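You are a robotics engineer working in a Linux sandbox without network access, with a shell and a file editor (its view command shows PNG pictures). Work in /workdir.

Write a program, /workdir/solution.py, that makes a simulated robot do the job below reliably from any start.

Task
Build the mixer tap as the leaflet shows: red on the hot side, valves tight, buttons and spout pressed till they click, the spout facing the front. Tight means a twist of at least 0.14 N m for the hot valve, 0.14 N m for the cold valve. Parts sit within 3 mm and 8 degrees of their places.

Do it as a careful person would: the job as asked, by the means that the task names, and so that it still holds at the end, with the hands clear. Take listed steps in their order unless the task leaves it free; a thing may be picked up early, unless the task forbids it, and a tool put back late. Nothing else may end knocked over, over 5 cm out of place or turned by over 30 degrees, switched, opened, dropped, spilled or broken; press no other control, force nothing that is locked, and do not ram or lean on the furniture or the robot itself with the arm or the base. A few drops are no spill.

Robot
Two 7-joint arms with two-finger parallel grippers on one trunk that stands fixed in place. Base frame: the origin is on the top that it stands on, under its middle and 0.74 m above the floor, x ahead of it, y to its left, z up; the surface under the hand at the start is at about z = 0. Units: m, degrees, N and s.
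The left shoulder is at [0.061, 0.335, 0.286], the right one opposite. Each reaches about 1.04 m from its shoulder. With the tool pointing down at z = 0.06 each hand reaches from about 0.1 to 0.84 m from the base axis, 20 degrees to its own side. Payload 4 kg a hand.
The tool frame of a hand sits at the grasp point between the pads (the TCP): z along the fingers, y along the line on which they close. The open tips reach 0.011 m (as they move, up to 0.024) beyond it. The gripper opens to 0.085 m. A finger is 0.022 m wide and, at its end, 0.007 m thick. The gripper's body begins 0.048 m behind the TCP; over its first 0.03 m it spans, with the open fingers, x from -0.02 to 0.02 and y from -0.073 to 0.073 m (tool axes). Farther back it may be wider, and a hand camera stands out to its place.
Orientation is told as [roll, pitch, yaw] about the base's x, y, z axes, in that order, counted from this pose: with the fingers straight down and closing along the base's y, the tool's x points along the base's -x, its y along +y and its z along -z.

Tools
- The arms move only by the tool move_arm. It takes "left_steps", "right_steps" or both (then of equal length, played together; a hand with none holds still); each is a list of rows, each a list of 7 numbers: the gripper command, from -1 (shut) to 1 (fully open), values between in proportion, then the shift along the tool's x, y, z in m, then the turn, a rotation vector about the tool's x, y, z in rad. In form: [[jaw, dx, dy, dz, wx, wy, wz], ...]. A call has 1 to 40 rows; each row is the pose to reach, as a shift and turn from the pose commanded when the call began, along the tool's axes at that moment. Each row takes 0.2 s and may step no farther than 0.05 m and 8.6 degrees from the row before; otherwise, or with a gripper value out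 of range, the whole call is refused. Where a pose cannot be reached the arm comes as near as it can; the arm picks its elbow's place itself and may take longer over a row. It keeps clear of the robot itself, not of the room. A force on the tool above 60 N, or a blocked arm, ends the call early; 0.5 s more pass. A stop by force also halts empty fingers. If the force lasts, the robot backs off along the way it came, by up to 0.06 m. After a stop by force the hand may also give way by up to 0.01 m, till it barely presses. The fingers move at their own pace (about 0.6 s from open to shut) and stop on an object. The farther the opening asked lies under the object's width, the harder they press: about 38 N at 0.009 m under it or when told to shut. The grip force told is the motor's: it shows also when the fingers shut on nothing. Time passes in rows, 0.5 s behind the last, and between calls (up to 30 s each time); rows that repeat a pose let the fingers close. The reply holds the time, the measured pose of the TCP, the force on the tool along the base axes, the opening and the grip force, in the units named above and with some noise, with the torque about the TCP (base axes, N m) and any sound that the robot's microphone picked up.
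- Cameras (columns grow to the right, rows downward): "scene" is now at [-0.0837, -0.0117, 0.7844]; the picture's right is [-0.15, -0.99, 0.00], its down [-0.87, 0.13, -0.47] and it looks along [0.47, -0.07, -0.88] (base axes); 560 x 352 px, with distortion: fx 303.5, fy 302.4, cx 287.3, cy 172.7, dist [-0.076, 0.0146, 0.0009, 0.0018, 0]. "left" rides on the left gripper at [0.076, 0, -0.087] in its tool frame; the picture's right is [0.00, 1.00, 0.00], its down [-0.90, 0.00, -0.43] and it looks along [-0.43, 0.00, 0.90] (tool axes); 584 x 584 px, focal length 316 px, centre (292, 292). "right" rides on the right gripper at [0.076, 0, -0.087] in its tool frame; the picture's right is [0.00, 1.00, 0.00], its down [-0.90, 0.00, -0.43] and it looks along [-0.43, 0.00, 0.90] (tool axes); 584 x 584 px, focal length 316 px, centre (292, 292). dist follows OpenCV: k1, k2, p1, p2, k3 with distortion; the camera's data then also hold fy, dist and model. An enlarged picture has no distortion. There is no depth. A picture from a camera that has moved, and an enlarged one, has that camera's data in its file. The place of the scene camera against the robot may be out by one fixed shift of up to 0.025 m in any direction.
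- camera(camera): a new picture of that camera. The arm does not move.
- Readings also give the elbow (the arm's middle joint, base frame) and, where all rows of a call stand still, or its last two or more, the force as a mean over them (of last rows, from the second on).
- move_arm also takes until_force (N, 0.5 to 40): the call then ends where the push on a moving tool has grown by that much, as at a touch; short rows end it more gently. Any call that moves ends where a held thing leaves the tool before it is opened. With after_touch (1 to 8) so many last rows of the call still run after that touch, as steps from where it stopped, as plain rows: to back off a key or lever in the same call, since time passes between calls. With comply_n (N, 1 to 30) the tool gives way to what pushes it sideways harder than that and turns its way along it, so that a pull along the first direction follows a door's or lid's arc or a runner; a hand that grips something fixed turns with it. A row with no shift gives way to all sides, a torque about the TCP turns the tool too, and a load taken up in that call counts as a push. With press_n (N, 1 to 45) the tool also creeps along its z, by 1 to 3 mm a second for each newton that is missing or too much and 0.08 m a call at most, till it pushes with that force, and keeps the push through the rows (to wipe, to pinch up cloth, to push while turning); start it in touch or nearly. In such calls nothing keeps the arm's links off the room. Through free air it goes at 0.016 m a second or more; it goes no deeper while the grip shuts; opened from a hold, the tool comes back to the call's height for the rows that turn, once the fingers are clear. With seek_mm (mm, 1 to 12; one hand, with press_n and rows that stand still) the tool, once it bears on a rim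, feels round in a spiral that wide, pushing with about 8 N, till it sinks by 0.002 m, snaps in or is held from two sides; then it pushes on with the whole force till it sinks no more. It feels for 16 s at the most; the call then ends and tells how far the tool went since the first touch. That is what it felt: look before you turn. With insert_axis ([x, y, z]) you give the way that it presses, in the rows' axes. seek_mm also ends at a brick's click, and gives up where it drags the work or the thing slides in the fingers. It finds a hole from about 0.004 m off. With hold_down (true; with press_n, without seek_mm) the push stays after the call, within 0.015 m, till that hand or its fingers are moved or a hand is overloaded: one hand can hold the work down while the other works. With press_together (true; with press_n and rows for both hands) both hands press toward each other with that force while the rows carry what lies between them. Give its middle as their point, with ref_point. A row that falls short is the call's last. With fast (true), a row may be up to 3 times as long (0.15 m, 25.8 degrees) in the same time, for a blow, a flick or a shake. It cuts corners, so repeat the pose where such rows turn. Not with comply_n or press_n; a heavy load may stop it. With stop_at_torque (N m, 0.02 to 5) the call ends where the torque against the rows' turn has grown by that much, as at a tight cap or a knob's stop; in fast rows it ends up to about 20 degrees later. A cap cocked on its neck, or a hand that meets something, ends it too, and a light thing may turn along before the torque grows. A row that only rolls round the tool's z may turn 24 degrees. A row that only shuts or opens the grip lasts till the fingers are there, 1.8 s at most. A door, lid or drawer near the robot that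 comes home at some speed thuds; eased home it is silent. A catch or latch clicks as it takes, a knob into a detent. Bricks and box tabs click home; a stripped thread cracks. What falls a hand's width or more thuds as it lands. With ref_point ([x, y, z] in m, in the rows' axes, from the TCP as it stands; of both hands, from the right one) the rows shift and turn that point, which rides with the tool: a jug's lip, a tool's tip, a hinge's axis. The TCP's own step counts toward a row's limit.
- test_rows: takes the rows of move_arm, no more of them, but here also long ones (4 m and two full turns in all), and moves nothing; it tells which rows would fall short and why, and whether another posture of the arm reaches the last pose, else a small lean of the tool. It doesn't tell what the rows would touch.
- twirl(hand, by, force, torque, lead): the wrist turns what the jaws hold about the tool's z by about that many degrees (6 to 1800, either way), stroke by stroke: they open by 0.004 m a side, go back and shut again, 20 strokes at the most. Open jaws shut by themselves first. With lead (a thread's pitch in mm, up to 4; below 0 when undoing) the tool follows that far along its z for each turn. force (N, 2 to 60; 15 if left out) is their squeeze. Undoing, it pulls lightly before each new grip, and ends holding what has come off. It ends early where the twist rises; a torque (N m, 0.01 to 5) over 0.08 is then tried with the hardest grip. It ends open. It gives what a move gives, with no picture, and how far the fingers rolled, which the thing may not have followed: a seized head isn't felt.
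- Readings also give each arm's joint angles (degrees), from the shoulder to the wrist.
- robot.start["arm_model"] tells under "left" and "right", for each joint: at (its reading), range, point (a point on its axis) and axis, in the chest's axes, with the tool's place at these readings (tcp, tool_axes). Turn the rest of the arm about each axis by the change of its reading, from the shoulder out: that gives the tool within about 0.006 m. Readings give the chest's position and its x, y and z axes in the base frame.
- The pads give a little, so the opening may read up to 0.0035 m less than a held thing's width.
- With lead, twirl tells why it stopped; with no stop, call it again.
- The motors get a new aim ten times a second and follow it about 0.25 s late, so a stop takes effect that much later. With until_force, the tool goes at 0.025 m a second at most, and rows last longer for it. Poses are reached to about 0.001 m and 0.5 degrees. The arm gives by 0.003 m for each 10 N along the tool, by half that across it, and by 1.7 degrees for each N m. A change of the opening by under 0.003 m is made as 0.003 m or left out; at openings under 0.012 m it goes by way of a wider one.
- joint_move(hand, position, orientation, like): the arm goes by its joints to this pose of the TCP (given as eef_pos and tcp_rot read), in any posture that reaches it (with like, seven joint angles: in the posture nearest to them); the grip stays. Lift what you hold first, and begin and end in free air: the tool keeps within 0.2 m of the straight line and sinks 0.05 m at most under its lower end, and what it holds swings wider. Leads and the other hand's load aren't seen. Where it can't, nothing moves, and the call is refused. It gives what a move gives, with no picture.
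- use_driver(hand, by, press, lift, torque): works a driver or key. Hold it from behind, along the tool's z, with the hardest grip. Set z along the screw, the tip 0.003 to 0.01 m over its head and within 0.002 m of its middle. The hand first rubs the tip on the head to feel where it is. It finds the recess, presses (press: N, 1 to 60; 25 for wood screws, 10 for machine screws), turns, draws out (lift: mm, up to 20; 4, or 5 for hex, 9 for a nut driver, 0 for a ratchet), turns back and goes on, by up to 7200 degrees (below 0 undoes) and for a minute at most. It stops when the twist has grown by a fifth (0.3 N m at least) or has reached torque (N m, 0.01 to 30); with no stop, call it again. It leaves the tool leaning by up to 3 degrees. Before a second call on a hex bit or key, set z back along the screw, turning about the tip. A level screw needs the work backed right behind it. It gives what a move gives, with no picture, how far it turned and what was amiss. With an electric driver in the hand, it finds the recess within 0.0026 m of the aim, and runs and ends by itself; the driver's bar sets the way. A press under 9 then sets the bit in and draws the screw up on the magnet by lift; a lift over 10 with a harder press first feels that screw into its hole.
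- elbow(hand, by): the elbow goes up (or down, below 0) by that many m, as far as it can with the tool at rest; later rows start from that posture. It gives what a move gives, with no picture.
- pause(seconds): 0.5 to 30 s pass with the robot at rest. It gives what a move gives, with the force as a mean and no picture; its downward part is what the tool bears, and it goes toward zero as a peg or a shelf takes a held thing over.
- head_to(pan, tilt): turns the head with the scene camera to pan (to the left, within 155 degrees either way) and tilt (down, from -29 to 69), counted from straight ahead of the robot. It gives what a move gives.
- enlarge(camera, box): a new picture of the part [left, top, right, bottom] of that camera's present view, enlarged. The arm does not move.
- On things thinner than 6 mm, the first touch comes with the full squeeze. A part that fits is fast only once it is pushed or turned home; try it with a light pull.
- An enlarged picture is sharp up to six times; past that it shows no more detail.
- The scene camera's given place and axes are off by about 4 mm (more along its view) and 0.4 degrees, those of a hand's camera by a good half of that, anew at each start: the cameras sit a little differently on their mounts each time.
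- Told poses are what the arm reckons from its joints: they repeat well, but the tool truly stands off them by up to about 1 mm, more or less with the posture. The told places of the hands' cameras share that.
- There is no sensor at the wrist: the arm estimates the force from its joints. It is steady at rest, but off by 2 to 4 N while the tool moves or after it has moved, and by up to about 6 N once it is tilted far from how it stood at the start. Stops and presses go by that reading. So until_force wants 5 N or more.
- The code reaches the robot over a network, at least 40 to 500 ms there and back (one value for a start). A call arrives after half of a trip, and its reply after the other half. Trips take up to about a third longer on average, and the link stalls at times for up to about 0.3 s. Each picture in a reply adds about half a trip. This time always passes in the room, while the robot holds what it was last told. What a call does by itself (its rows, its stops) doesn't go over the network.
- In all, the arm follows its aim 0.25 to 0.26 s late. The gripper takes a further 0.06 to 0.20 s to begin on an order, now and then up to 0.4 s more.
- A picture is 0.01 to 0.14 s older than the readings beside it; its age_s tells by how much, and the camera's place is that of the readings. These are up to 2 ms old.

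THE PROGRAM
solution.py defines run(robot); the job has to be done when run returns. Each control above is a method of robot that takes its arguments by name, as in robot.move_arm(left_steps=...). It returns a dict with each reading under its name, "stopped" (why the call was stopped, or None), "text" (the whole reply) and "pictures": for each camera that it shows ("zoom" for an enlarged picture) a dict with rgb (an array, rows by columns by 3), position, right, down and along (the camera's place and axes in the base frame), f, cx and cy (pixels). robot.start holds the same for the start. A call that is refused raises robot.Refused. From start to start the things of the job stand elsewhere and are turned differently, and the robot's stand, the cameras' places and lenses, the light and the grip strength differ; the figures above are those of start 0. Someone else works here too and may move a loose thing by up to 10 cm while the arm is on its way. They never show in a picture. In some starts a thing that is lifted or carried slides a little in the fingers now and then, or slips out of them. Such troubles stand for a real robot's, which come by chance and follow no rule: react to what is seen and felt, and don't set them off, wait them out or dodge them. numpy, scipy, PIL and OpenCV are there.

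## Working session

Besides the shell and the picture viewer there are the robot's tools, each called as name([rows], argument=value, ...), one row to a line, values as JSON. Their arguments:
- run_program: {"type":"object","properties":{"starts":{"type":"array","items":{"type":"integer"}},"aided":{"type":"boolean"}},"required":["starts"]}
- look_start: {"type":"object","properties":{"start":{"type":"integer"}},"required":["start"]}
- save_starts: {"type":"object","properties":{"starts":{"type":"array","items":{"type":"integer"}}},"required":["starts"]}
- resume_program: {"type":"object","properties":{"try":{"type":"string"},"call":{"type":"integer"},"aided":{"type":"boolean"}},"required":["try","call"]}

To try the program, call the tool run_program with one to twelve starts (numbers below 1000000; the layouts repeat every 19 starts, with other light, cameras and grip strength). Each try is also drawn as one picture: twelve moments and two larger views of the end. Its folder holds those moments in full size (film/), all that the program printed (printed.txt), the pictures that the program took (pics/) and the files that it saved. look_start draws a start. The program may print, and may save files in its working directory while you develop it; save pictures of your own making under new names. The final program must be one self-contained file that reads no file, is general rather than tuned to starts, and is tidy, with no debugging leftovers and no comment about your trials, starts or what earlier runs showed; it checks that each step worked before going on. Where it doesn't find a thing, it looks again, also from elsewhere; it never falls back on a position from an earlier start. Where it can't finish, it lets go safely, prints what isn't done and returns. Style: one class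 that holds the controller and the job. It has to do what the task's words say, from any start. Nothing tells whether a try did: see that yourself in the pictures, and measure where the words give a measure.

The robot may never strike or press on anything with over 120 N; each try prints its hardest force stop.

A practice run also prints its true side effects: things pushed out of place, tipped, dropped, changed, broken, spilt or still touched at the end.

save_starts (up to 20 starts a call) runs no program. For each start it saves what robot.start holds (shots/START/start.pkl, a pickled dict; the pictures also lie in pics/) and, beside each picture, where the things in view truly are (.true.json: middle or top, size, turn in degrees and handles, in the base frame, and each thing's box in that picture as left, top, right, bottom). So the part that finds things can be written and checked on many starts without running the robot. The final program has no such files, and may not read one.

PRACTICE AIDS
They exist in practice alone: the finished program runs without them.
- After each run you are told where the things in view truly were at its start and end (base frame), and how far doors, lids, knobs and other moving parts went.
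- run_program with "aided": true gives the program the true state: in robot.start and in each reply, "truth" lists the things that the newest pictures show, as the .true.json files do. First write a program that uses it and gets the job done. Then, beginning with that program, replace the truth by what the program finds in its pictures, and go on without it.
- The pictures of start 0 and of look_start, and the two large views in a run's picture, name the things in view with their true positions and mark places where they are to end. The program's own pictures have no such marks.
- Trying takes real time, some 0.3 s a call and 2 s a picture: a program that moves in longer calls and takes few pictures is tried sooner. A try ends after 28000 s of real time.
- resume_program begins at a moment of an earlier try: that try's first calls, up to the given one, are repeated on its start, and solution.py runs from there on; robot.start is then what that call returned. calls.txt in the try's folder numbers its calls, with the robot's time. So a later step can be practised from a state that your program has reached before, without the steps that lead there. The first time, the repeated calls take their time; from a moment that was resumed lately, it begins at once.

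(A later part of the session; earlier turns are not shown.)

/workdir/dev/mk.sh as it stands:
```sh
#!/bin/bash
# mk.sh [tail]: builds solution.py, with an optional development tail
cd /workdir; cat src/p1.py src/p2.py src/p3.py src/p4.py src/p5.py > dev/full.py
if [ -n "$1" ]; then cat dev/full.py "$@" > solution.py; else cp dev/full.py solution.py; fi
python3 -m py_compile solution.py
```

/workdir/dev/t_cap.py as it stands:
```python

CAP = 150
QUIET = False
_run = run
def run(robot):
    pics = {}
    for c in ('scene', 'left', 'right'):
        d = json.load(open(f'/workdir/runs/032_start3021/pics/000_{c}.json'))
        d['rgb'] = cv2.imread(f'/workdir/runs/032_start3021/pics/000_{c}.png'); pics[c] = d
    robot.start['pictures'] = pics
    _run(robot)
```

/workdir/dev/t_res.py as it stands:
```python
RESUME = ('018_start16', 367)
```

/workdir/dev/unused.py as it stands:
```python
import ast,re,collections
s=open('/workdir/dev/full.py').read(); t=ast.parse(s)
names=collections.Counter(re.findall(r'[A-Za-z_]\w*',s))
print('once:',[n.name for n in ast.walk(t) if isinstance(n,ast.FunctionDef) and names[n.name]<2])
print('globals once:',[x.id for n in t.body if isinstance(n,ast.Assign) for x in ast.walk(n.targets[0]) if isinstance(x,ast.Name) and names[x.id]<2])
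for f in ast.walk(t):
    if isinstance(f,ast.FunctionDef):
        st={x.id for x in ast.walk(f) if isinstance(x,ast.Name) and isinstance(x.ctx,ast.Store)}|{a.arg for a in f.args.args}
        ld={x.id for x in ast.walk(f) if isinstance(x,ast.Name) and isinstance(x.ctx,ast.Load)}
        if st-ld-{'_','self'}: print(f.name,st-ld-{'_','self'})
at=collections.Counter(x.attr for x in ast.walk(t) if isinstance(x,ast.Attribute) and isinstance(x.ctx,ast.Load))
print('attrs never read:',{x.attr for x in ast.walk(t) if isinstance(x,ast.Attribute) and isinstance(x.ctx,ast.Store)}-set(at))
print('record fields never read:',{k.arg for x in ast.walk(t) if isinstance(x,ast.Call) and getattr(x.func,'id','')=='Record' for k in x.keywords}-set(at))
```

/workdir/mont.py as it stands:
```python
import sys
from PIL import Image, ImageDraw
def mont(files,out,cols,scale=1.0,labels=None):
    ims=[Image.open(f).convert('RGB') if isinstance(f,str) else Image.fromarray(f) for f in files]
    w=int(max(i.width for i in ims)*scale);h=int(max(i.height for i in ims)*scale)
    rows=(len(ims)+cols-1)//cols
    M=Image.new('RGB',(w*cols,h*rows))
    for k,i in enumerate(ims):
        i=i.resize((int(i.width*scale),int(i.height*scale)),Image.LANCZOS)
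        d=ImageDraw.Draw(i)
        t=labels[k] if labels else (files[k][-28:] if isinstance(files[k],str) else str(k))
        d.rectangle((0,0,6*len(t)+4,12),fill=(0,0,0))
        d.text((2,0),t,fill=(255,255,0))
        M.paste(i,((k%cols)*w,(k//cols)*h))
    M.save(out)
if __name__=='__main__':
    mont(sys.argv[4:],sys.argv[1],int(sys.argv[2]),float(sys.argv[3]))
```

View /workdir/v/m3019.png

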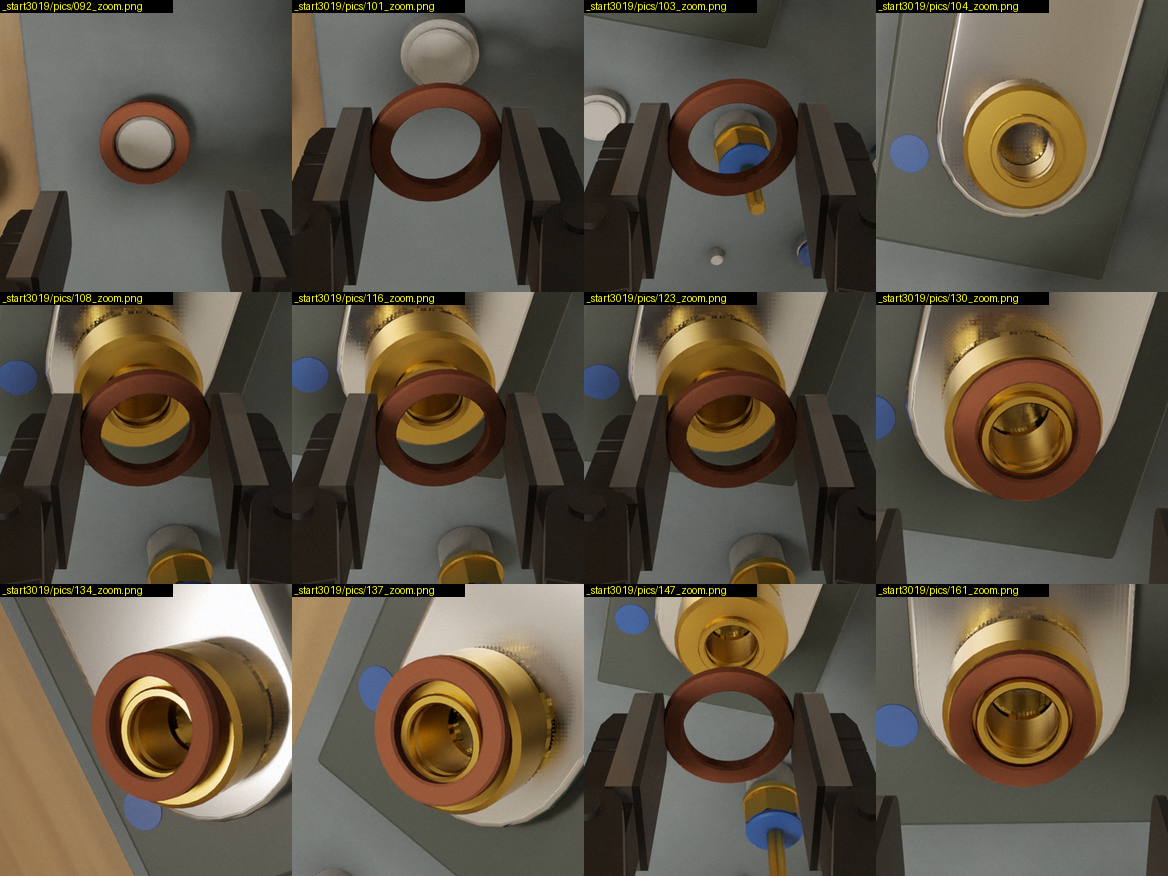

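```bash
cd /workdir && rm -rf src_bak26 && cp -r src src_bak26 && dev/mk.sh && awk 'length>120' solution.py | wc -l && python3 dev/unused.py; diff dev/final_b.py solution.py; md5sum solution.py
```

```text
0
once: ['__init__']
globals once: []
attrs never read: set()
record fields never read: {None}
635a636
>               'reversible': False,    # whether it is the same on its head
655c656,657
<               racked=True, slack=0.0015, play=0.001, rough_grips=grips(34, 2, (6,), (45, 65, 90, 115))),
---
>               racked=True, reversible=True, slack=0.0015, play=0.001,
>               rough_grips=grips(34, 2, (6,), (45, 65, 90, 115))),
734a737,740
> def upended(kind, pose):
>     return pose @ shift(*kind.shape.middle) @ turn('x', 180) @ shift(*-kind.shape.middle)
> 
> 
799a806
>         new = upended(kind, new) if kind.reversible and tilt_of(new) > 90 else new
868a876
>         self.stroke_ends = []
1357c1365
<             guesses = [*guesses, part.pose @ shift(*kind.shape.middle) @ turn('x', 180) @ shift(*-kind.shape.middle)]
---
>             guesses = [*guesses, upended(kind, part.pose)]
1539c1547,1550
<         """Pushes or drags a part that cannot be grasped toward more room, with the tips of the shut fingers."""
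---
>         """Pushes or drags a part that cannot be grasped toward more room, with the tips of the shut fingers.
> 
>         A stroke much like an earlier one comes last.
>         """
1556a1568,1569
>         ends = ways @ starts
>         costs += 300 * sum(norm(ends[:, :3, 3] - end, axis=1) < NUDGE / 2 for end in self.stroke_ends)
1558c1571
<         index, joints, strain = self.workable(self.hand, [(rise @ starts, 0), (starts, 0), (ways @ starts, 0)], part)
---
>         index, joints, strain = self.workable(self.hand, [(rise @ starts, 0), (starts, 0), (ends, 0)], part)
1561a1575
>         self.stroke_ends.append(ends[best, :3, 3])
e70e36fe74812985d17f6f1a96789e8b  solution.py
```

run_program(starts=[3021,3025,3026,3027,3028,3029,3030,3031,3032,3033,3034,3035], aided=false)

```text
start 3021: the program ran to its end; ended at 933 s after 405 calls; force stops 0; side effects: none; picture: runs/035_start3021/film.png
truly, at the start (base frame, m): fibre washer middle [0.24, 0.175, 0.023], turned -90.0 degrees; valve cover middle [0.336, 0.346, 0.031], turned -148.0 degrees; cross handle middle [0.454, 0.337, 0.016], turned -164.0 degrees; fibre washer middle [0.24, -0.195, 0.023], turned -90.0 degrees; valve cover middle [0.222, -0.347, 0.036], turned 136.0 degrees; cross handle middle [0.309, -0.346, 0.021], turned -36.0 degrees; spout ring middle [0.434, -0.128, 0.019], turned -75.0 degrees; hot valve middle [0.315, 0.175, 0.046], turned -90.0 degrees; hot button middle [0.405, 0.219, 0.018], turned 5.0 degrees; cold valve middle [0.315, -0.195, 0.046], turned -90.0 degrees; cold button middle [0.405, -0.27, 0.018], turned -90.0 degrees; spout middle [0.4, 0.037, 0.03], turned 20.0 degrees; tap leaflet middle [0.6, -0.028, 0.133], turned -90.0 degrees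; tap parts board middle [0.325, -0.01, 0.014], turned -90.0 degrees; tap body middle [0.265, -0.01, 0.045], turned -90.0 degrees
truly, at the end (base frame, m): fibre washer middle [0.266, 0.066, 0.068], turned -105.0 degrees; valve cover middle [0.265, 0.065, 0.072], turned 64.0 degrees; cross handle middle [0.265, 0.066, 0.104], turned -180.0 degrees; fibre washer middle [0.265, -0.087, 0.068], turned -90.0 degrees; valve cover middle [0.265, -0.086, 0.072], turned -164.0 degrees; cross handle middle [0.266, -0.086, 0.104], turned -1.0 degrees; spout ring middle [0.265, -0.009, 0.055], turned -30.0 degrees; hot valve middle [0.266, 0.066, 0.088], turned -150.0 degrees; hot button middle [0.265, 0.066, 0.12], turned -25.0 degrees; cold valve middle [0.265, -0.086, 0.088], turned -30.0 degrees; cold button middle [0.265, -0.086, 0.12], turned -45.0 degrees; spout middle [0.222, -0.01, 0.151], turned -90.0 degrees
The tap is built.

start 3025: the program ran to its end; ended at 942 s after 414 calls; force stops 0; side effects: none; picture: runs/035_start3025/film.png
truly, at the start (base frame, m): fibre washer middle [0.24, 0.175, 0.023], turned -90.0 degrees; valve cover middle [0.405, 0.346, 0.031], turned 74.0 degrees; cross handle middle [0.317, 0.318, 0.021], turned -89.0 degrees; fibre washer middle [0.24, -0.195, 0.023], turned -90.0 degrees; valve cover middle [0.191, -0.369, 0.029], turned 40.0 degrees; cross handle middle [0.325, -0.321, 0.021], turned 150.0 degrees; spout ring middle [0.391, -0.153, 0.019], turned -135.0 degrees; hot valve middle [0.315, 0.175, 0.046], turned -90.0 degrees; hot button middle [0.419, 0.232, 0.018], turned 174.0 degrees; cold valve middle [0.315, -0.195, 0.046], turned -90.0 degrees; cold button middle [0.403, -0.281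, 0.018], turned -90.0 degrees; spout middle [0.4, 0.037, 0.03], turned 20.0 degrees; tap leaflet middle [0.596, 0.046, 0.133], turned -91.0 degrees; tap parts board middle [0.325, -0.01, 0.014], turned -90.0 degrees; tap body middle [0.265, -0.01, 0.045], turned -90.0 degrees
truly, at the end (base frame, m): fibre washer middle [0.264, 0.066, 0.068], turned -120.0 degrees; valve cover middle [0.264, 0.066, 0.072], turned -75.0 degrees; cross handle middle [0.265, 0.066, 0.104], turned -180.0 degrees; fibre washer middle [0.265, -0.087, 0.068], turned -61.0 degrees; valve cover middle [0.265, -0.085, 0.072], turned 130.0 degrees; cross handle middle [0.265, -0.085, 0.104], turned -179.0 degrees; spout ring middle [0.265, -0.009, 0.055], turned -91.0 degrees; hot valve middle [0.265, 0.066, 0.088], turned -150.0 degrees; hot button middle [0.265, 0.066, 0.12], turned 144.0 degrees; cold valve middle [0.265, -0.086, 0.088], turned -89.0 degrees; cold button middle [0.265, -0.086, 0.12], turned -45.0 degrees; spout middle [0.221, -0.01, 0.151], turned -90.0 degrees
The tap is built.

start 3026: the program ran to its end; ended at 832 s after 398 calls; force stops 0; side effects: none; picture: runs/035_start3026/film.png
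truly, at the start (base frame, m): fibre washer middle [0.29, 0.225, 0.023], turned -90.0 degrees; valve cover middle [0.295, 0.315, 0.036], turned -90.0 degrees; cross handle middle [0.361, 0.373, 0.021], turned 4.0 degrees; fibre washer middle [0.29, -0.145, 0.023], turned -90.0 degrees; valve cover middle [0.286, -0.271, 0.036], turned 150.0 degrees; cross handle middle [0.399, -0.224, 0.021], turned -80.0 degrees; spout ring middle [0.412, -0.087, 0.019], turned -81.0 degrees; hot valve middle [0.365, 0.225, 0.046], turned -90.0 degrees; hot button middle [0.455, 0.3, 0.018], turned -90.0 degrees; cold valve middle [0.365, -0.145, 0.046], turned -90.0 degrees; cold button middle [0.455, -0.22, 0.018], turned -90.0 degrees; spout middle [0.45, 0.087, 0.03], turned 20.0 degrees; tap body middle [0.315, 0.04, 0.045], turned -90.0 degrees; tap leaflet middle [0.641, 0.032, 0.133], turned -87.0 degrees; tap parts board middle [0.375, 0.04, 0.014], turned -90.0 degrees
truly, at the end (base frame, m): fibre washer middle [0.314, 0.115, 0.068], turned -90.0 degrees; valve cover middle [0.315, 0.115, 0.072], turned -90.0 degrees; cross handle middle [0.315, 0.115, 0.104], turned -90.0 degrees; fibre washer middle [0.314, -0.037, 0.068], turned -75.0 degrees; valve cover middle [0.314, -0.036, 0.072], turned 134.0 degrees; cross handle middle [0.314, -0.036, 0.104], turned -90.0 degrees; spout ring middle [0.314, 0.04, 0.055], turned -81.0 degrees; hot valve middle [0.315, 0.116, 0.088], turned -150.0 degrees; hot button middle [0.315, 0.116, 0.12], turned -120.0 degrees; cold valve middle [0.315, -0.036, 0.088], turned -90.0 degrees; cold button middle [0.315, -0.036, 0.12], turned -59.0 degrees; spout middle [0.271, 0.04, 0.151], turned -90.0 degrees
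The tap is built.

start 3027: the program ran to its end; ended at 901 s after 433 calls; force stops 0; side effects: none; picture: runs/035_start3027/film.png
truly, at the start (base frame, m): fibre washer middle [0.29, 0.225, 0.023], turned -90.0 degrees; valve cover middle [0.295, 0.315, 0.036], turned -90.0 degrees; cross handle middle [0.375, 0.315, 0.021], turned -110.0 degrees; fibre washer middle [0.29, -0.145, 0.023], turned -90.0 degrees; valve cover middle [0.251, -0.322, 0.029], turned 96.0 degrees; cross handle middle [0.4, -0.28, 0.021], turned 137.0 degrees; spout ring middle [0.477, -0.058, 0.019], turned 142.0 degrees; hot valve middle [0.365, 0.225, 0.046], turned -90.0 degrees; hot button middle [0.463, 0.266, 0.018], turned -35.0 degrees; cold valve middle [0.365, -0.145, 0.046], turned -90.0 degrees; cold button middle [0.446, -0.199, 0.018], turned -146.0 degrees; spout middle [0.45, 0.087, 0.03], turned 20.0 degrees; tap leaflet middle [0.628, 0.036, 0.133], turned -91.0 degrees; tap body middle [0.315, 0.04, 0.045], turned -90.0 degrees; tap parts board middle [0.375, 0.04, 0.014], turned -90.0 degrees
truly, at the end (base frame, m): fibre washer middle [0.315, 0.115, 0.068], turned -90.0 degrees; valve cover middle [0.316, 0.115, 0.072], turned -90.0 degrees; cross handle middle [0.316, 0.115, 0.104], turned 179.0 degrees; fibre washer middle [0.316, -0.036, 0.068], turned -90.0 degrees; valve cover middle [0.316, -0.036, 0.072], turned 140.0 degrees; cross handle middle [0.315, -0.037, 0.104], turned 180.0 degrees; spout ring middle [0.315, 0.04, 0.055], turned 157.0 degrees; hot valve middle [0.315, 0.116, 0.088], turned -150.0 degrees; hot button middle [0.315, 0.116, 0.12], turned -65.0 degrees; cold valve middle [0.315, -0.036, 0.088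], turned -90.0 degrees; cold button middle [0.315, -0.036, 0.12], turned -132.0 degrees; spout middle [0.272, 0.04, 0.151], turned -91.0 degrees
The tap is built.

start 3028: the program ran to its end; ended at 809 s after 418 calls; force stops 0; side effects: none; picture: runs/035_start3028/film.png
truly, at the start (base frame, m): fibre washer middle [0.29, 0.275, 0.023], turned -90.0 degrees; valve cover middle [0.295, 0.365, 0.036], turned -90.0 degrees; cross handle middle [0.372, 0.384, 0.021], turned -56.0 degrees; fibre washer middle [0.29, -0.095, 0.023], turned -90.0 degrees; valve cover middle [0.219, -0.224, 0.033], turned 42.0 degrees; cross handle middle [0.363, -0.218, 0.021], turned 171.0 degrees; spout ring middle [0.435, -0.087, 0.019], turned 178.0 degrees; hot valve middle [0.365, 0.275, 0.046], turned -90.0 degrees; hot button middle [0.469, 0.31, 0.018], turned 39.0 degrees; cold valve middle [0.365, -0.095, 0.046], turned -90.0 degrees; cold button middle [0.46, -0.141, 0.018], turned 90.0 degrees; spout middle [0.45, 0.137, 0.03], turned 20.0 degrees; tap leaflet middle [0.63, 0.16, 0.133], turned -92.0 degrees; tap body middle [0.315, 0.09, 0.045], turned -90.0 degrees; tap parts board middle [0.375, 0.09, 0.014], turned -90.0 degrees
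truly, at the end (base frame, m): fibre washer middle [0.314, 0.166, 0.068], turned -165.0 degrees; valve cover middle [0.316, 0.166, 0.072], turned -90.0 degrees; cross handle middle [0.316, 0.166, 0.104], turned -88.0 degrees; fibre washer middle [0.314, 0.014, 0.068], turned -90.0 degrees; valve cover middle [0.314, 0.014, 0.072], turned -41.0 degrees; cross handle middle [0.314, 0.014, 0.104], turned -180.0 degrees; spout ring middle [0.315, 0.091, 0.055], turned -152.0 degrees; hot valve middle [0.315, 0.166, 0.088], turned -89.0 degrees; hot button middle [0.315, 0.166, 0.12], turned 8.0 degrees; cold valve middle [0.315, 0.014, 0.088], turned -90.0 degrees; cold button middle [0.315, 0.014, 0.12], turned 104.0 degrees; spout middle [0.272, 0.089, 0.151], turned -89.0 degrees; tap leaflet middle [0.63, 0.16, 0.133], turned -92.0 degrees; tap body middle [0.315, 0.09, 0.045], turned -90.0 degrees; tap parts board middle [0.375, 0.09, 0.014], turned -90.0 degrees
The tap is built.

start 3029: the program ran to its end; ended at 921 s after 402 calls; force stops 0; side effects: none; picture: runs/035_start3029/film.png
truly, at the start (base frame, m): fibre washer middle [0.29, 0.275, 0.023], turned -90.0 degrees; valve cover middle [0.362, 0.367, 0.036], turned -51.0 degrees; cross handle middle [0.472, 0.426, 0.021], turned -80.0 degrees; fibre washer middle [0.29, -0.095, 0.023], turned -90.0 degrees; valve cover middle [0.298, -0.17, 0.036], turned -177.0 degrees; cross handle middle [0.471, -0.242, 0.021], turned 64.0 degrees; spout ring middle [0.468, -0.025, 0.019], turned 83.0 degrees; hot valve middle [0.365, 0.275, 0.046], turned -90.0 degrees; hot button middle [0.453, 0.328, 0.018], turned -98.0 degrees; cold valve middle [0.365, -0.095, 0.046],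 turned -90.0 degrees; cold button middle [0.463, -0.143, 0.018], turned 33.0 degrees; spout middle [0.45, 0.137, 0.03], turned 20.0 degrees; tap leaflet middle [0.631, 0.117, 0.133], turned -91.0 degrees; tap body middle [0.315, 0.09, 0.045], turned -90.0 degrees; tap parts board middle [0.375, 0.09, 0.014], turned -90.0 degrees
truly, at the end (base frame, m): fibre washer middle [0.316, 0.166, 0.068], turned -150.0 degrees; valve cover middle [0.316, 0.166, 0.072], turned -111.0 degrees; cross handle middle [0.316, 0.166, 0.104], turned -90.0 degrees; fibre washer middle [0.316, 0.014, 0.068], turned -105.0 degrees; valve cover middle [0.316, 0.015, 0.072], turned 168.0 degrees; cross handle middle [0.315, 0.013, 0.104], turned 90.0 degrees; spout ring middle [0.315, 0.091, 0.055], turned 113.0 degrees; hot valve middle [0.316, 0.166, 0.088], turned -88.0 degrees; hot button middle [0.316, 0.166, 0.12], turned -98.0 degrees; cold valve middle [0.315, 0.014, 0.088], turned -90.0 degrees; cold button middle [0.315, 0.014, 0.12], turned 48.0 degrees; spout middle [0.272, 0.09, 0.151], turned -90.0 degrees; tap body middle [0.315, 0.09, 0.045], turned -90.0 degrees; tap leaflet middle [0.631, 0.117, 0.133], turned -91.0 degrees; tap parts board middle [0.375, 0.09, 0.014], turned -90.0 degrees
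The tap is built.

start 3030: the program ran to its end; ended at 830 s after 399 calls; force stops 0; side effects: none; picture: runs/035_start3030/film.png
truly, at the start (base frame, m): fibre washer middle [0.29, 0.125, 0.023], turned -90.0 degrees; valve cover middle [0.295, 0.215, 0.036], turned -90.0 degrees; cross handle middle [0.392, 0.242, 0.021], turned 82.0 degrees; fibre washer middle [0.29, -0.245, 0.023], turned -90.0 degrees; valve cover middle [0.298, -0.382, 0.036], turned -7.0 degrees; cross handle middle [0.408, -0.394, 0.021], turned -33.0 degrees; spout ring middle [0.502, -0.221, 0.019], turned -13.0 degrees; hot valve middle [0.365, 0.125, 0.046], turned -90.0 degrees; hot button middle [0.46, 0.193, 0.018], turned 125.0 degrees; cold valve middle [0.365, -0.245, 0.046], turned -90.0 degrees; cold button middle [0.474, -0.297, 0.018], turned -72.0 degrees; spout middle [0.45, -0.013, 0.03], turned 20.0 degrees; tap leaflet middle [0.64, -0.06, 0.133], turned -90.0 degrees; tap body middle [0.315, -0.06, 0.045], turned -90.0 degrees; tap parts board middle [0.375, -0.06, 0.014], turned -90.0 degrees
truly, at the end (base frame, m): fibre washer middle [0.315, 0.016, 0.068], turned -105.0 degrees; valve cover middle [0.315, 0.016, 0.072], turned -119.0 degrees; cross handle middle [0.315, 0.016, 0.104], turned 90.0 degrees; fibre washer middle [0.316, -0.136, 0.068], turned -76.0 degrees; valve cover middle [0.316, -0.136, 0.072], turned 24.0 degrees; cross handle middle [0.316, -0.136, 0.104], turned 0.0 degrees; spout ring middle [0.316, -0.059, 0.055], turned 17.0 degrees; hot valve middle [0.315, 0.016, 0.088], turned -87.0 degrees; hot button middle [0.315, 0.016, 0.12], turned 95.0 degrees; cold valve middle [0.315, -0.136, 0.088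], turned -90.0 degrees; cold button middle [0.315, -0.136, 0.12], turned -27.0 degrees; spout middle [0.272, -0.06, 0.151], turned -91.0 degrees; tap body middle [0.315, -0.06, 0.045], turned -90.0 degrees
The tap is built.

start 3031: the program ran to its end; ended at 915 s after 473 calls; force stops 0; side effects: none; picture: runs/035_start3031/film.png
truly, at the start (base frame, m): fibre washer middle [0.24, 0.175, 0.023], turned -90.0 degrees; valve cover middle [0.413, 0.373, 0.023], turned -177.0 degrees; cross handle middle [0.257, 0.344, 0.014], turned 156.0 degrees; fibre washer middle [0.24, -0.195, 0.023], turned -90.0 degrees; valve cover middle [0.17, -0.245, 0.029], turned -7.0 degrees; cross handle middle [0.44, -0.333, 0.021], turned 92.0 degrees; spout ring middle [0.355, -0.123, 0.019], turned 94.0 degrees; hot valve middle [0.315, 0.175, 0.046], turned -90.0 degrees; hot button middle [0.405, 0.217, 0.018], turned 145.0 degrees; cold valve middle [0.315, -0.195, 0.046], turned -90.0 degrees; cold button middle [0.397, -0.272, 0.018], turned 11.0 degrees; spout middle [0.4, 0.037, 0.03], turned 20.0 degrees; tap leaflet middle [0.59, -0.049, 0.133], turned -91.0 degrees; tap body middle [0.265, -0.01, 0.045], turned -90.0 degrees; tap parts board middle [0.325, -0.01, 0.014], turned -90.0 degrees
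truly, at the end (base frame, m): fibre washer middle [0.265, 0.066, 0.068], turned -120.0 degrees; valve cover middle [0.265, 0.065, 0.072], turned -41.0 degrees; cross handle middle [0.265, 0.065, 0.104], turned 0.0 degrees; fibre washer middle [0.266, -0.085, 0.068], turned -75.0 degrees; valve cover middle [0.266, -0.086, 0.072], turned -49.0 degrees; cross handle middle [0.266, -0.086, 0.104], turned 180.0 degrees; spout ring middle [0.265, -0.01, 0.055], turned 125.0 degrees; hot valve middle [0.265, 0.066, 0.088], turned -90.0 degrees; hot button middle [0.265, 0.066, 0.12], turned 99.0 degrees; cold valve middle [0.265, -0.086, 0.088], turned -93.0 degrees; cold button middle [0.265, -0.086, 0.12], turned 88.0 degrees; spout middle [0.222, -0.011, 0.151], turned -89.0 degrees
cold valve: it slipped out of the fingers
The tap is built.

start 3032: the program ran to its end; ended at 776 s after 406 calls; force stops 0; side effects: none; picture: runs/035_start3032/film.png
truly, at the start (base frame, m): fibre washer middle [0.29, 0.225, 0.023], turned -90.0 degrees; valve cover middle [0.349, 0.289, 0.036], turned 93.0 degrees; cross handle middle [0.457, 0.375, 0.021], turned -90.0 degrees; fibre washer middle [0.29, -0.145, 0.023], turned -90.0 degrees; valve cover middle [0.254, -0.261, 0.036], turned 52.0 degrees; cross handle middle [0.41, -0.298, 0.021], turned -174.0 degrees; spout ring middle [0.474, -0.064, 0.019], turned -81.0 degrees; hot valve middle [0.365, 0.225, 0.046], turned -90.0 degrees; hot button middle [0.449, 0.266, 0.018], turned -44.0 degrees; cold valve middle [0.365, -0.145, 0.046], turned -90.0 degrees; cold button middle [0.457, -0.197, 0.018], turned -169.0 degrees; spout middle [0.45, 0.087, 0.03], turned 20.0 degrees; tap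 leaflet middle [0.625, 0.082, 0.133], turned -89.0 degrees; tap parts board middle [0.375, 0.04, 0.014], turned -90.0 degrees; tap body middle [0.315, 0.04, 0.045], turned -90.0 degrees
truly, at the end (base frame, m): valve cover middle [0.315, 0.116, 0.072], turned 48.0 degrees; cross handle middle [0.315, 0.115, 0.104], turned -90.0 degrees; valve cover middle [0.315, -0.036, 0.072], turned 52.0 degrees; cross handle middle [0.315, -0.035, 0.104], turned -90.0 degrees; spout ring middle [0.315, 0.04, 0.055], turned -66.0 degrees; hot valve middle [0.315, 0.116, 0.088], turned -150.0 degrees; hot button middle [0.315, 0.116, 0.12], turned -74.0 degrees; cold button middle [0.315, -0.036, 0.12], turned -140.0 degrees; spout middle [0.272, 0.04, 0.151], turned -90.0 degrees
The tap is built.

start 3033: the program ran to its end; ended at 884 s after 411 calls; force stops 0; side effects: none; picture: runs/035_start3033/film.png
truly, at the start (base frame, m): fibre washer middle [0.24, 0.125, 0.023], turned -90.0 degrees; valve cover middle [0.283, 0.209, 0.036], turned -176.0 degrees; cross handle middle [0.395, 0.267, 0.021], turned 45.0 degrees; fibre washer middle [0.24, -0.245, 0.023], turned -90.0 degrees; valve cover middle [0.174, -0.311, 0.03], turned -25.0 degrees; cross handle middle [0.42, -0.389, 0.021], turned -94.0 degrees; spout ring middle [0.446, -0.234, 0.019], turned -175.0 degrees; hot valve middle [0.315, 0.125, 0.046], turned -90.0 degrees; hot button middle [0.398, 0.18, 0.018], turned 100.0 degrees; cold valve middle [0.315, -0.245, 0.046], turned -90.0 degrees; cold button middle [0.405, -0.32, 0.018], turned -90.0 degrees; spout middle [0.4, -0.013, 0.03], turned 20.0 degrees; tap leaflet middle [0.6, -0.044, 0.133], turned -91.0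 degrees; tap parts board middle [0.325, -0.06, 0.014], turned -90.0 degrees; tap body middle [0.265, -0.06, 0.045], turned -90.0 degrees
truly, at the end (base frame, m): fibre washer middle [0.266, 0.016, 0.068], turned -90.0 degrees; valve cover middle [0.266, 0.017, 0.072], turned 154.0 degrees; cross handle middle [0.266, 0.016, 0.104], turned 0.0 degrees; fibre washer middle [0.265, -0.135, 0.068], turned -60.0 degrees; valve cover middle [0.266, -0.135, 0.072], turned -38.0 degrees; cross handle middle [0.266, -0.135, 0.104], turned 0.0 degrees; spout ring middle [0.265, -0.059, 0.055], turned -146.0 degrees; hot valve middle [0.266, 0.016, 0.088], turned -90.0 degrees; hot button middle [0.266, 0.016, 0.12], turned 70.0 degrees; cold valve middle [0.265, -0.136, 0.088], turned -90.0 degrees; cold button middle [0.265, -0.136, 0.12], turned -46.0 degrees; spout middle [0.222, -0.06, 0.151], turned -90.0 degrees
The tap is built.

start 3034: the program ran to its end; ended at 904 s after 409 calls; force stops 0; side effects: none; picture: runs/035_start3034/film.png
truly, at the start (base frame, m): fibre washer middle [0.29, 0.225, 0.023], turned -90.0 degrees; valve cover middle [0.295, 0.315, 0.036], turned -90.0 degrees; cross handle middle [0.35, 0.392, 0.015], turned -86.0 degrees; fibre washer middle [0.29, -0.145, 0.023], turned -90.0 degrees; valve cover middle [0.223, -0.229, 0.03], turned 5.0 degrees; cross handle middle [0.382, -0.251, 0.022], turned -70.0 degrees; spout ring middle [0.457, -0.055, 0.019], turned -4.0 degrees; hot valve middle [0.365, 0.225, 0.046], turned -90.0 degrees; hot button middle [0.455, 0.3, 0.018], turned -90.0 degrees; cold valve middle [0.365, -0.145, 0.046], turned -90.0 degrees; cold button middle [0.455, -0.22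, 0.018], turned -90.0 degrees; spout middle [0.45, 0.087, 0.03], turned 20.0 degrees; tap body middle [0.315, 0.04, 0.045], turned -90.0 degrees; tap parts board middle [0.375, 0.04, 0.014], turned -90.0 degrees; tap leaflet middle [0.641, 0.01, 0.133], turned -90.0 degrees
truly, at the end (base frame, m): fibre washer middle [0.315, 0.115, 0.068], turned -105.0 degrees; valve cover middle [0.315, 0.116, 0.072], turned -90.0 degrees; cross handle middle [0.314, 0.116, 0.104], turned -180.0 degrees; valve cover middle [0.315, -0.036, 0.072], turned -39.0 degrees; cross handle middle [0.315, -0.036, 0.104], turned -1.0 degrees; spout ring middle [0.316, 0.04, 0.055], turned 26.0 degrees; hot valve middle [0.315, 0.116, 0.088], turned -90.0 degrees; hot button middle [0.315, 0.116, 0.12], turned -120.0 degrees; cold valve middle [0.315, -0.036, 0.088], turned -90.0 degrees; cold button middle [0.315, -0.036, 0.12], turned -60.0 degrees; spout middle [0.272, 0.039, 0.151], turned -89.0 degrees
The tap is built.

start 3035: the program ran to its end; ended at 884 s after 399 calls; force stops 0; side effects: none; picture: runs/035_start3035/film.png
truly, at the start (base frame, m): fibre washer middle [0.29, 0.225, 0.023], turned -90.0 degrees; valve cover middle [0.323, 0.367, 0.036], turned -134.0 degrees; cross handle middle [0.457, 0.389, 0.016], turned -31.0 degrees; fibre washer middle [0.29, -0.145, 0.023], turned -90.0 degrees; valve cover middle [0.201, -0.197, 0.024], turned -20.0 degrees; cross handle middle [0.386, -0.273, 0.021], turned 80.0 degrees; spout ring middle [0.429, -0.1, 0.019], turned -123.0 degrees; hot valve middle [0.365, 0.225, 0.046], turned -90.0 degrees; hot button middle [0.451, 0.276, 0.018], turned -138.0 degrees; cold valve middle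 [0.365, -0.145, 0.046], turned -90.0 degrees; cold button middle [0.469, -0.211, 0.018], turned 4.0 degrees; spout middle [0.45, 0.087, 0.03], turned 20.0 degrees; tap leaflet middle [0.622, 0.052, 0.133], turned -89.0 degrees; tap body middle [0.315, 0.04, 0.045], turned -90.0 degrees; tap parts board middle [0.375, 0.04, 0.014], turned -90.0 degrees
truly, at the end (base frame, m): fibre washer middle [0.315, 0.116, 0.068], turned -89.0 degrees; valve cover middle [0.314, 0.116, 0.072], turned 136.0 degrees; cross handle middle [0.315, 0.116, 0.104], turned -89.0 degrees; fibre washer middle [0.315, -0.036, 0.068], turned -75.0 degrees; valve cover middle [0.315, -0.036, 0.072], turned -50.0 degrees; cross handle middle [0.316, -0.037, 0.104], turned 90.0 degrees; spout ring middle [0.315, 0.04, 0.055], turned -108.0 degrees; hot valve middle [0.315, 0.116, 0.088], turned -150.0 degrees; hot button middle [0.315, 0.116, 0.12], turned -168.0 degrees; cold valve middle [0.315, -0.036, 0.088], turned -90.0 degrees; cold button middle [0.315, -0.036, 0.12], turned 18.0 degrees; spout middle [0.272, 0.04, 0.151], turned -90.0 degrees
The tap is built.
```

View /workdir/runs/035_start3032/film.png

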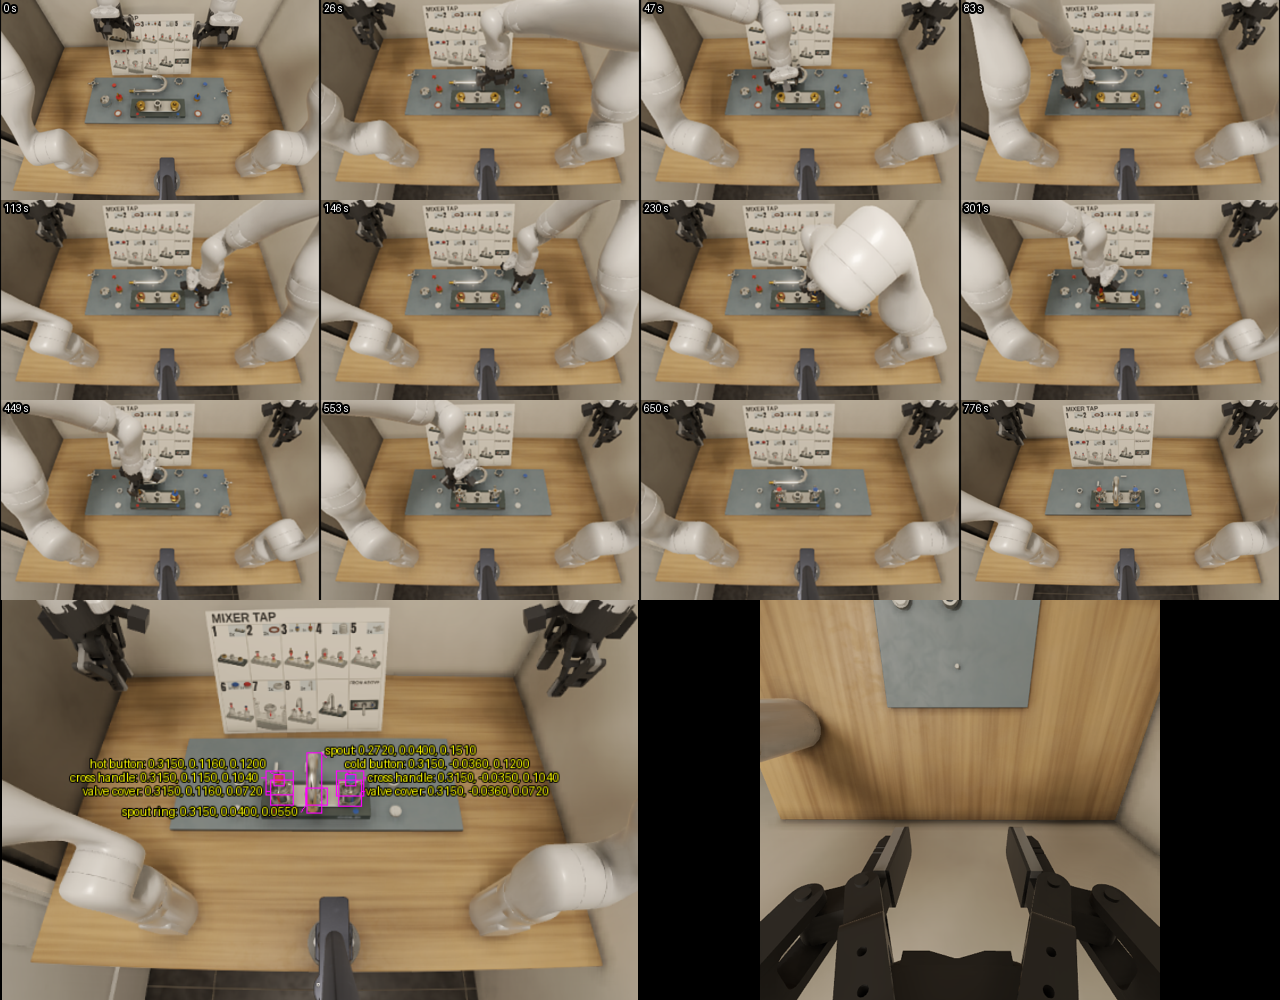

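```bash
cd /workdir && cp solution.py dev/final_c.py && md5sum dev/final_c.py && sed -i 's/^CAP = 150/CAP = 125/; s/^QUIET = False/QUIET = True/' dev/t_cap.py && dev/mk.sh dev/log.py dev/t_cap.py
```

```text
e70e36fe74812985d17f6f1a96789e8b  dev/final_c.py
```

resume_program(try="032_start3021", call=131, aided=false)

```text
start 3021: the program ran to its end; ended at 551 s after 125 calls; force stops 0; side effects: none; picture: runs/036_start3021/film.png
truly, at the start (base frame, m): fibre washer middle [0.24, 0.175, 0.023], turned -90.0 degrees; valve cover middle [0.336, 0.346, 0.031], turned -148.0 degrees; cross handle middle [0.454, 0.337, 0.016], turned -164.0 degrees; fibre washer middle [0.24, -0.195, 0.023], turned -90.0 degrees; valve cover middle [0.222, -0.347, 0.036], turned 136.0 degrees; cross handle middle [0.309, -0.346, 0.021], turned -36.0 degrees; spout ring middle [0.434, -0.128, 0.019], turned -75.0 degrees; hot valve middle [0.315, 0.175, 0.046], turned -90.0 degrees; hot button middle [0.405, 0.219, 0.018], turned 5.0 degrees; cold valve middle [0.315, -0.195, 0.046], turned -90.0 degrees; cold button middle [0.405, -0.27, 0.018], turned -90.0 degrees; spout middle [0.4, 0.037, 0.03], turned 20.0 degrees; tap leaflet middle [0.6, -0.028, 0.133], turned -90.0 degrees; tap parts board middle [0.325, -0.01, 0.014], turned -90.0 degrees; tap body middle [0.265, -0.01, 0.045], turned -90.0 degrees
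truly, at the end (base frame, m): fibre washer middle [0.269, -0.169, 0.014], turned 30.0 degrees; valve cover middle [0.336, 0.346, 0.031], turned -148.0 degrees; cross handle middle [0.454, 0.337, 0.016], turned -164.0 degrees; fibre washer middle [0.265, 0.066, 0.068], turned -15.0 degrees; valve cover middle [0.222, -0.347, 0.036], turned 136.0 degrees; cross handle middle [0.309, -0.346, 0.021], turned -36.0 degrees; spout ring middle [0.434, -0.128, 0.019], turned -75.0 degrees; hot valve middle [0.315, 0.175, 0.046], turned -90.0 degrees; hot button middle [0.405, 0.219, 0.018], turned 5.0 degrees; cold valve middle [0.315, -0.195, 0.046], turned -90.0 degrees; cold button middle [0.405, -0.27, 0.018], turned -90.0 degrees; spout middle [0.4, 0.037, 0.03], turned 20.0 degrees
cold washer: it slipped out of the fingers
call cap
[ 545.1 c126 cpu80] end
```

```bash
cd /workdir && cp dev/final_c.py solution.py && md5sum solution.py && cut -c1-210 runs/036_start3021/log.txt | sed -n 4,110p
```

```text
e70e36fe74812985d17f6f1a96789e8b  solution.py
[ 349.3 c33 cpu3] == hot washer
[ 356.1 c47 cpu17] search
      look#24x1 washer seen 0.79 [208.5  78.2  24.4] t47.9 h-172 
      look#25x1 washer seen 0.81 [208.5  77.8  24.3] t47.3 h-172 
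      look#26x1 washer seen 0.92 [208.7  78.   24.5] t45.3 h-173 
      look#26x2 washer seen 0.91 [208.5  78.   24.8] t47.5 h-172 
        feel  [ 0.4 -0.1 -0.4] 0.2
        feel  [0.1 0.3 0.3] 0.3
        feel  [-0.6 -1.  -0.1] 0.4
[ 448.9 c61 cpu62] grasped washer right lean 32 cost 66.0 opening 0.0337 tool [194.8  79.6  44.6] t20.8 h18
        feel  [ 0.   0.4 -0.3] 0.1
      hold#27 moved 0.7 seen [0.76, 0.76, 0.75, 0.72, 0.73] d [0.2 0.1 0.6] tilt 0.4 spin 0.0 
[ 452.7 c64 cpu63] set_down 6 tilt 45
      hold#28 moved 1.3 seen [0.91, 0.89, 0.9, 0.9, 0.82] d [ 0.7 -0.4  0.9] tilt 0.6 spin -0.0 
      gap 139.4 [ -0.1 -33.8] [0.3, -1.0, 0.8]
        feel  [0.  0.  0.5] 0.4
        feel TOUCH [ 1.  -0.7  3.1] 0.4
      look#29x1 washer seen 0.90 [ 239.4 -194.4   20.9] t0.0 h0 
        feel  [-0.1  0.7 -0.2] 0.2
        feel  [-0.5 -0.9  0.8] 0.2
        feel  [ 0.6  0.8 -0.6] 0.4
[ 489.5 c79 cpu64] grasped washer right lean 10 cost 40.0 opening 0.0341 tool [ 241.8 -190.5   43.4] t9.7 h-120
        feel  [0.7 0.2 0.5] 0.1
      hold#30 moved 0.4 seen [0.72, 0.72, 0.71, 0.39, 0.72] d [-0.1  0.3  0.2] tilt 0.2 spin -0.0 
      hold#31 moved 1.0 seen [0.74, 0.74, 0.74, 0.39, 0.33] d [0.4 0.7 0.4] tilt 0.2 spin -0.0 
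      place#32 [0.8] [ 0.3 -0. ]
      gap 73.4 [ 24.3 -23.1] [1.0, 0.6, 1.7]
        feel  [ 0.4 -0.5  0. ] 0.2
      hold#33 moved 2.2 seen [0.72, 0.7, 0.72, 0.53, 0.36] d [-0.6 -1.6 -1.3] tilt 0.3 spin 0.0 
        feel  [ 0.  -0.2 -0.4] 0.5
        feel  [0.4 0.3 0.5] 0.3
        feel TOUCH [-0.1 -0.3  6.1] 0.3
      gap 2.1 [ 0.  -0.3] [0.5, 0.4, 1.2]
        feel TOUCH [-0.8  0.   5.2] 0.0
      gap 1.2 [-0.8 -0.3] [1.6, 0.5, 1.2]
      look#34x1 washer seen 0.79 [264.1  67.2  66.7] t0.0 h-45 
[ 514.6 c96 cpu65]    done hot washer [-0.8  0.7  0.6] t0.0 h-45
[ 514.6 c96 cpu65] == cold washer
      look#35x1 washer seen 0.90 [ 474.4 -373.6   -0.1] t0.0 h-0 
      look#36x1 washer seen 0.89 [ 474.5 -373.5   -0.1] t0.0 h-0 
      look#36x2 washer seen 0.88 [ 474.4 -373.6   -0.2] t0.0 h-0 
        feel  [0.2 0.1 0.3] 0.5
        feel  [ 0.  -0.5 -0.3] 0.3
        feel  [ 0.   0.7 -0.2] 0.3
[ 531.3 c105 cpu66] grasped washer right lean 0 cost 25.0 opening 0.0328 tool [ 474.6 -373.5   24.1] t0.1 h-180
        feel  [ 0.5  0.  -0.4] 0.0
      hold#37 moved 0.4 seen [0.8, 0.79, 0.8, 0.49, 0.8] d [0.1 0.3 0. ] tilt 0.2 spin -0.0 
cold washer: it slipped out of the fingers
[ 538.6 c109 cpu66] dump 9 call < call < swing < travel < carry < insert < install < install < attempt
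[ 542.1 c111 cpu66] == cold washer
[ 545.1 c125 cpu80] search
call cap
[ 545.1 c126 cpu80] end
```

```bash
cd /workdir && grep -n "538\.\|54[0-5]\." runs/036_start3021/calls.txt | head; ls runs/036_start3021/*.pkl; printf "\nRESUME = ('036_start3021', 111)\nCAP = 75\n" > dev/t_res.py && dev/mk.sh dev/log.py dev/t_res.py; P=runs/036_start3021/pics; ls $P/*zoom.png | sort -V | tail -22 | tr '\n' ' '
```

```text
240:240 538.6 s joint_move
241:241 540.3 s move_arm
242:242 542.1 s move_arm
243:243 545.1 s joint_move
244:244 545.4 s enlarge
245:245 545.9 s enlarge
runs/036_start3021/lenses.pkl
runs/036_start3021/log.pkl
runs/036_start3021/state109.pkl
runs/036_start3021/step111.pkl
runs/036_start3021/step33.pkl
runs/036_start3021/step96.pkl
runs/036_start3021/pics/242_zoom.png runs/036_start3021/pics/250_zoom.png runs/036_start3021/pics/253_zoom.png runs/036_start3021/pics/254_zoom.png runs/036_start3021/pics/257_zoom.png runs/036_start3021/pics/264_zoom.png runs/036_start3021/pics/268_zoom.png runs/036_start3021/pics/270_zoom.png runs/036_start3021/pics/277_zoom.png runs/036_start3021/pics/282_zoom.png runs/036_start3021/pics/283_zoom.png runs/036_start3021/pics/284_zoom.png runs/036_start3021/pics/285_zoom.png runs/036_start3021/pics/286_zoom.png runs/036_start3021/pics/288_zoom.png runs/036_start3021/pics/289_zoom.png runs/036_start3021/pics/290_zoom.png runs/036_start3021/pics/291_zoom.png runs/036_start3021/pics/292_zoom.png runs/036_start3021/pics/293_zoom.png runs/036_start3021/pics/294_zoom.png runs/036_start3021/pics/295_zoom.png 
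```

```bash
cd /workdir && P=runs/036_start3021/pics; python3 mont.py v/m36.png 4 0.55 $P/242_zoom.png $P/250_zoom.png $P/270_zoom.png $P/277_zoom.png
```

```text
(no output)
```

View /workdir/v/m36.png

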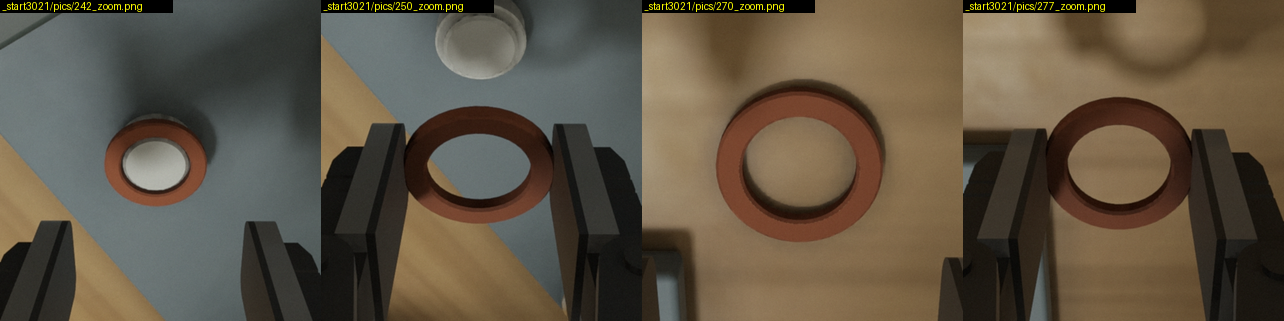

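resume_program(try="036_start3021", call=242, aided=false)

```text
start 3021: the program ran to its end; ended at 541 s after 0 calls; force stops 0; side effects: tap washer hot is still touched; picture: runs/037_start3021/film.png
truly, at the start (base frame, m): fibre washer middle [0.24, 0.175, 0.023], turned -90.0 degrees; valve cover middle [0.336, 0.346, 0.031], turned -148.0 degrees; cross handle middle [0.454, 0.337, 0.016], turned -164.0 degrees; fibre washer middle [0.24, -0.195, 0.023], turned -90.0 degrees; valve cover middle [0.222, -0.347, 0.036], turned 136.0 degrees; cross handle middle [0.309, -0.346, 0.021], turned -36.0 degrees; spout ring middle [0.434, -0.128, 0.019], turned -75.0 degrees; hot valve middle [0.315, 0.175, 0.046], turned -90.0 degrees; hot button middle [0.405, 0.219, 0.018], turned 5.0 degrees; cold valve middle [0.315, -0.195, 0.046], turned -90.0 degrees; cold button middle [0.405, -0.27, 0.018], turned -90.0 degrees; spout middle [0.4, 0.037, 0.03], turned 20.0 degrees; tap leaflet middle [0.6, -0.028, 0.133], turned -90.0 degrees; tap parts board middle [0.325, -0.01, 0.014], turned -90.0 degrees; tap body middle [0.265, -0.01, 0.045], turned -90.0 degrees
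truly, at the end (base frame, m): fibre washer middle [0.274, -0.121, 0.193], turned -88.0 degrees; valve cover middle [0.336, 0.346, 0.031], turned -148.0 degrees; cross handle middle [0.454, 0.337, 0.016], turned -164.0 degrees; fibre washer middle [0.265, 0.067, 0.068], turned -15.0 degrees; valve cover middle [0.222, -0.347, 0.036], turned 136.0 degrees; cross handle middle [0.309, -0.346, 0.021], turned -36.0 degrees; spout ring middle [0.434, -0.128, 0.019], turned -75.0 degrees; hot valve middle [0.315, 0.175, 0.046], turned -90.0 degrees; hot button middle [0.405, 0.219, 0.018], turned 5.0 degrees; cold valve middle [0.315, -0.195, 0.046], turned -90.0 degrees; cold button middle [0.405, -0.27, 0.018], turned -90.0 degrees; spout middle [0.4, 0.037, 0.03], turned 20.0 degrees; tap body middle [0.265, -0.01, 0.045], turned -90.0 degrees; tap parts board middle [0.325, -0.01, 0.014], turned -90.0 degrees; tap leaflet middle [0.6, -0.028, 0.133], turned -90.0 degrees
call cap
[ 540.7 c112 cpu1] end
```

```bash
cd /workdir && sed -n 225,229p runs/036_start3021/calls.txt; printf "\nRESUME = ('036_start3021', 96)\nCAP = 175\n" > dev/t_res.py && dev/mk.sh dev/log.py dev/t_res.py
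```

```text
225 512.8 s move_arm
226 514.6 s move_arm
227 514.9 s enlarge
228 518.6 s joint_move
229 519.9 s pause
```

resume_program(try="036_start3021", call=227, aided=false)

```text
start 3021: the program ran to its end; ended at 837 s after 79 calls; force stops 0; side effects: none; picture: runs/038_start3021/film.png
truly, at the start (base frame, m): fibre washer middle [0.24, 0.175, 0.023], turned -90.0 degrees; valve cover middle [0.336, 0.346, 0.031], turned -148.0 degrees; cross handle middle [0.454, 0.337, 0.016], turned -164.0 degrees; fibre washer middle [0.24, -0.195, 0.023], turned -90.0 degrees; valve cover middle [0.222, -0.347, 0.036], turned 136.0 degrees; cross handle middle [0.309, -0.346, 0.021], turned -36.0 degrees; spout ring middle [0.434, -0.128, 0.019], turned -75.0 degrees; hot valve middle [0.315, 0.175, 0.046], turned -90.0 degrees; hot button middle [0.405, 0.219, 0.018], turned 5.0 degrees; cold valve middle [0.315, -0.195, 0.046], turned -90.0 degrees; cold button middle [0.405, -0.27, 0.018], turned -90.0 degrees; spout middle [0.4, 0.037, 0.03], turned 20.0 degrees; tap leaflet middle [0.6, -0.028, 0.133], turned -90.0 degrees; tap parts board middle [0.325, -0.01, 0.014], turned -90.0 degrees; tap body middle [0.265, -0.01, 0.045], turned -90.0 degrees
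truly, at the end (base frame, m): fibre washer middle [0.266, -0.085, 0.068], turned -89.0 degrees; valve cover middle [0.336, 0.346, 0.031], turned -148.0 degrees; cross handle middle [0.455, 0.338, 0.015], turned -164.0 degrees; fibre washer middle [0.266, 0.066, 0.068], turned -15.0 degrees; valve cover middle [0.222, -0.347, 0.036], turned 136.0 degrees; cross handle middle [0.309, -0.346, 0.021], turned -36.0 degrees; spout ring middle [0.434, -0.128, 0.019], turned -75.0 degrees; hot valve middle [0.266, 0.066, 0.088], turned -85.0 degrees; hot button middle [0.405, 0.219, 0.018], turned 5.0 degrees; cold valve middle [0.265, -0.086, 0.088], turned -90.0 degrees; cold button middle [0.405, -0.27, 0.018], turned -90.0 degrees; spout middle [0.4, 0.037, 0.03], turned 19.0 degrees; tap body middle [0.266, -0.01, 0.045], turned -90.0 degrees; tap parts board middle [0.325, -0.01, 0.014], turned -90.0 degrees; tap leaflet middle [0.6, -0.028, 0.133], turned -90.0 degrees
call cap
[ 837.0 c176 cpu5] end
```

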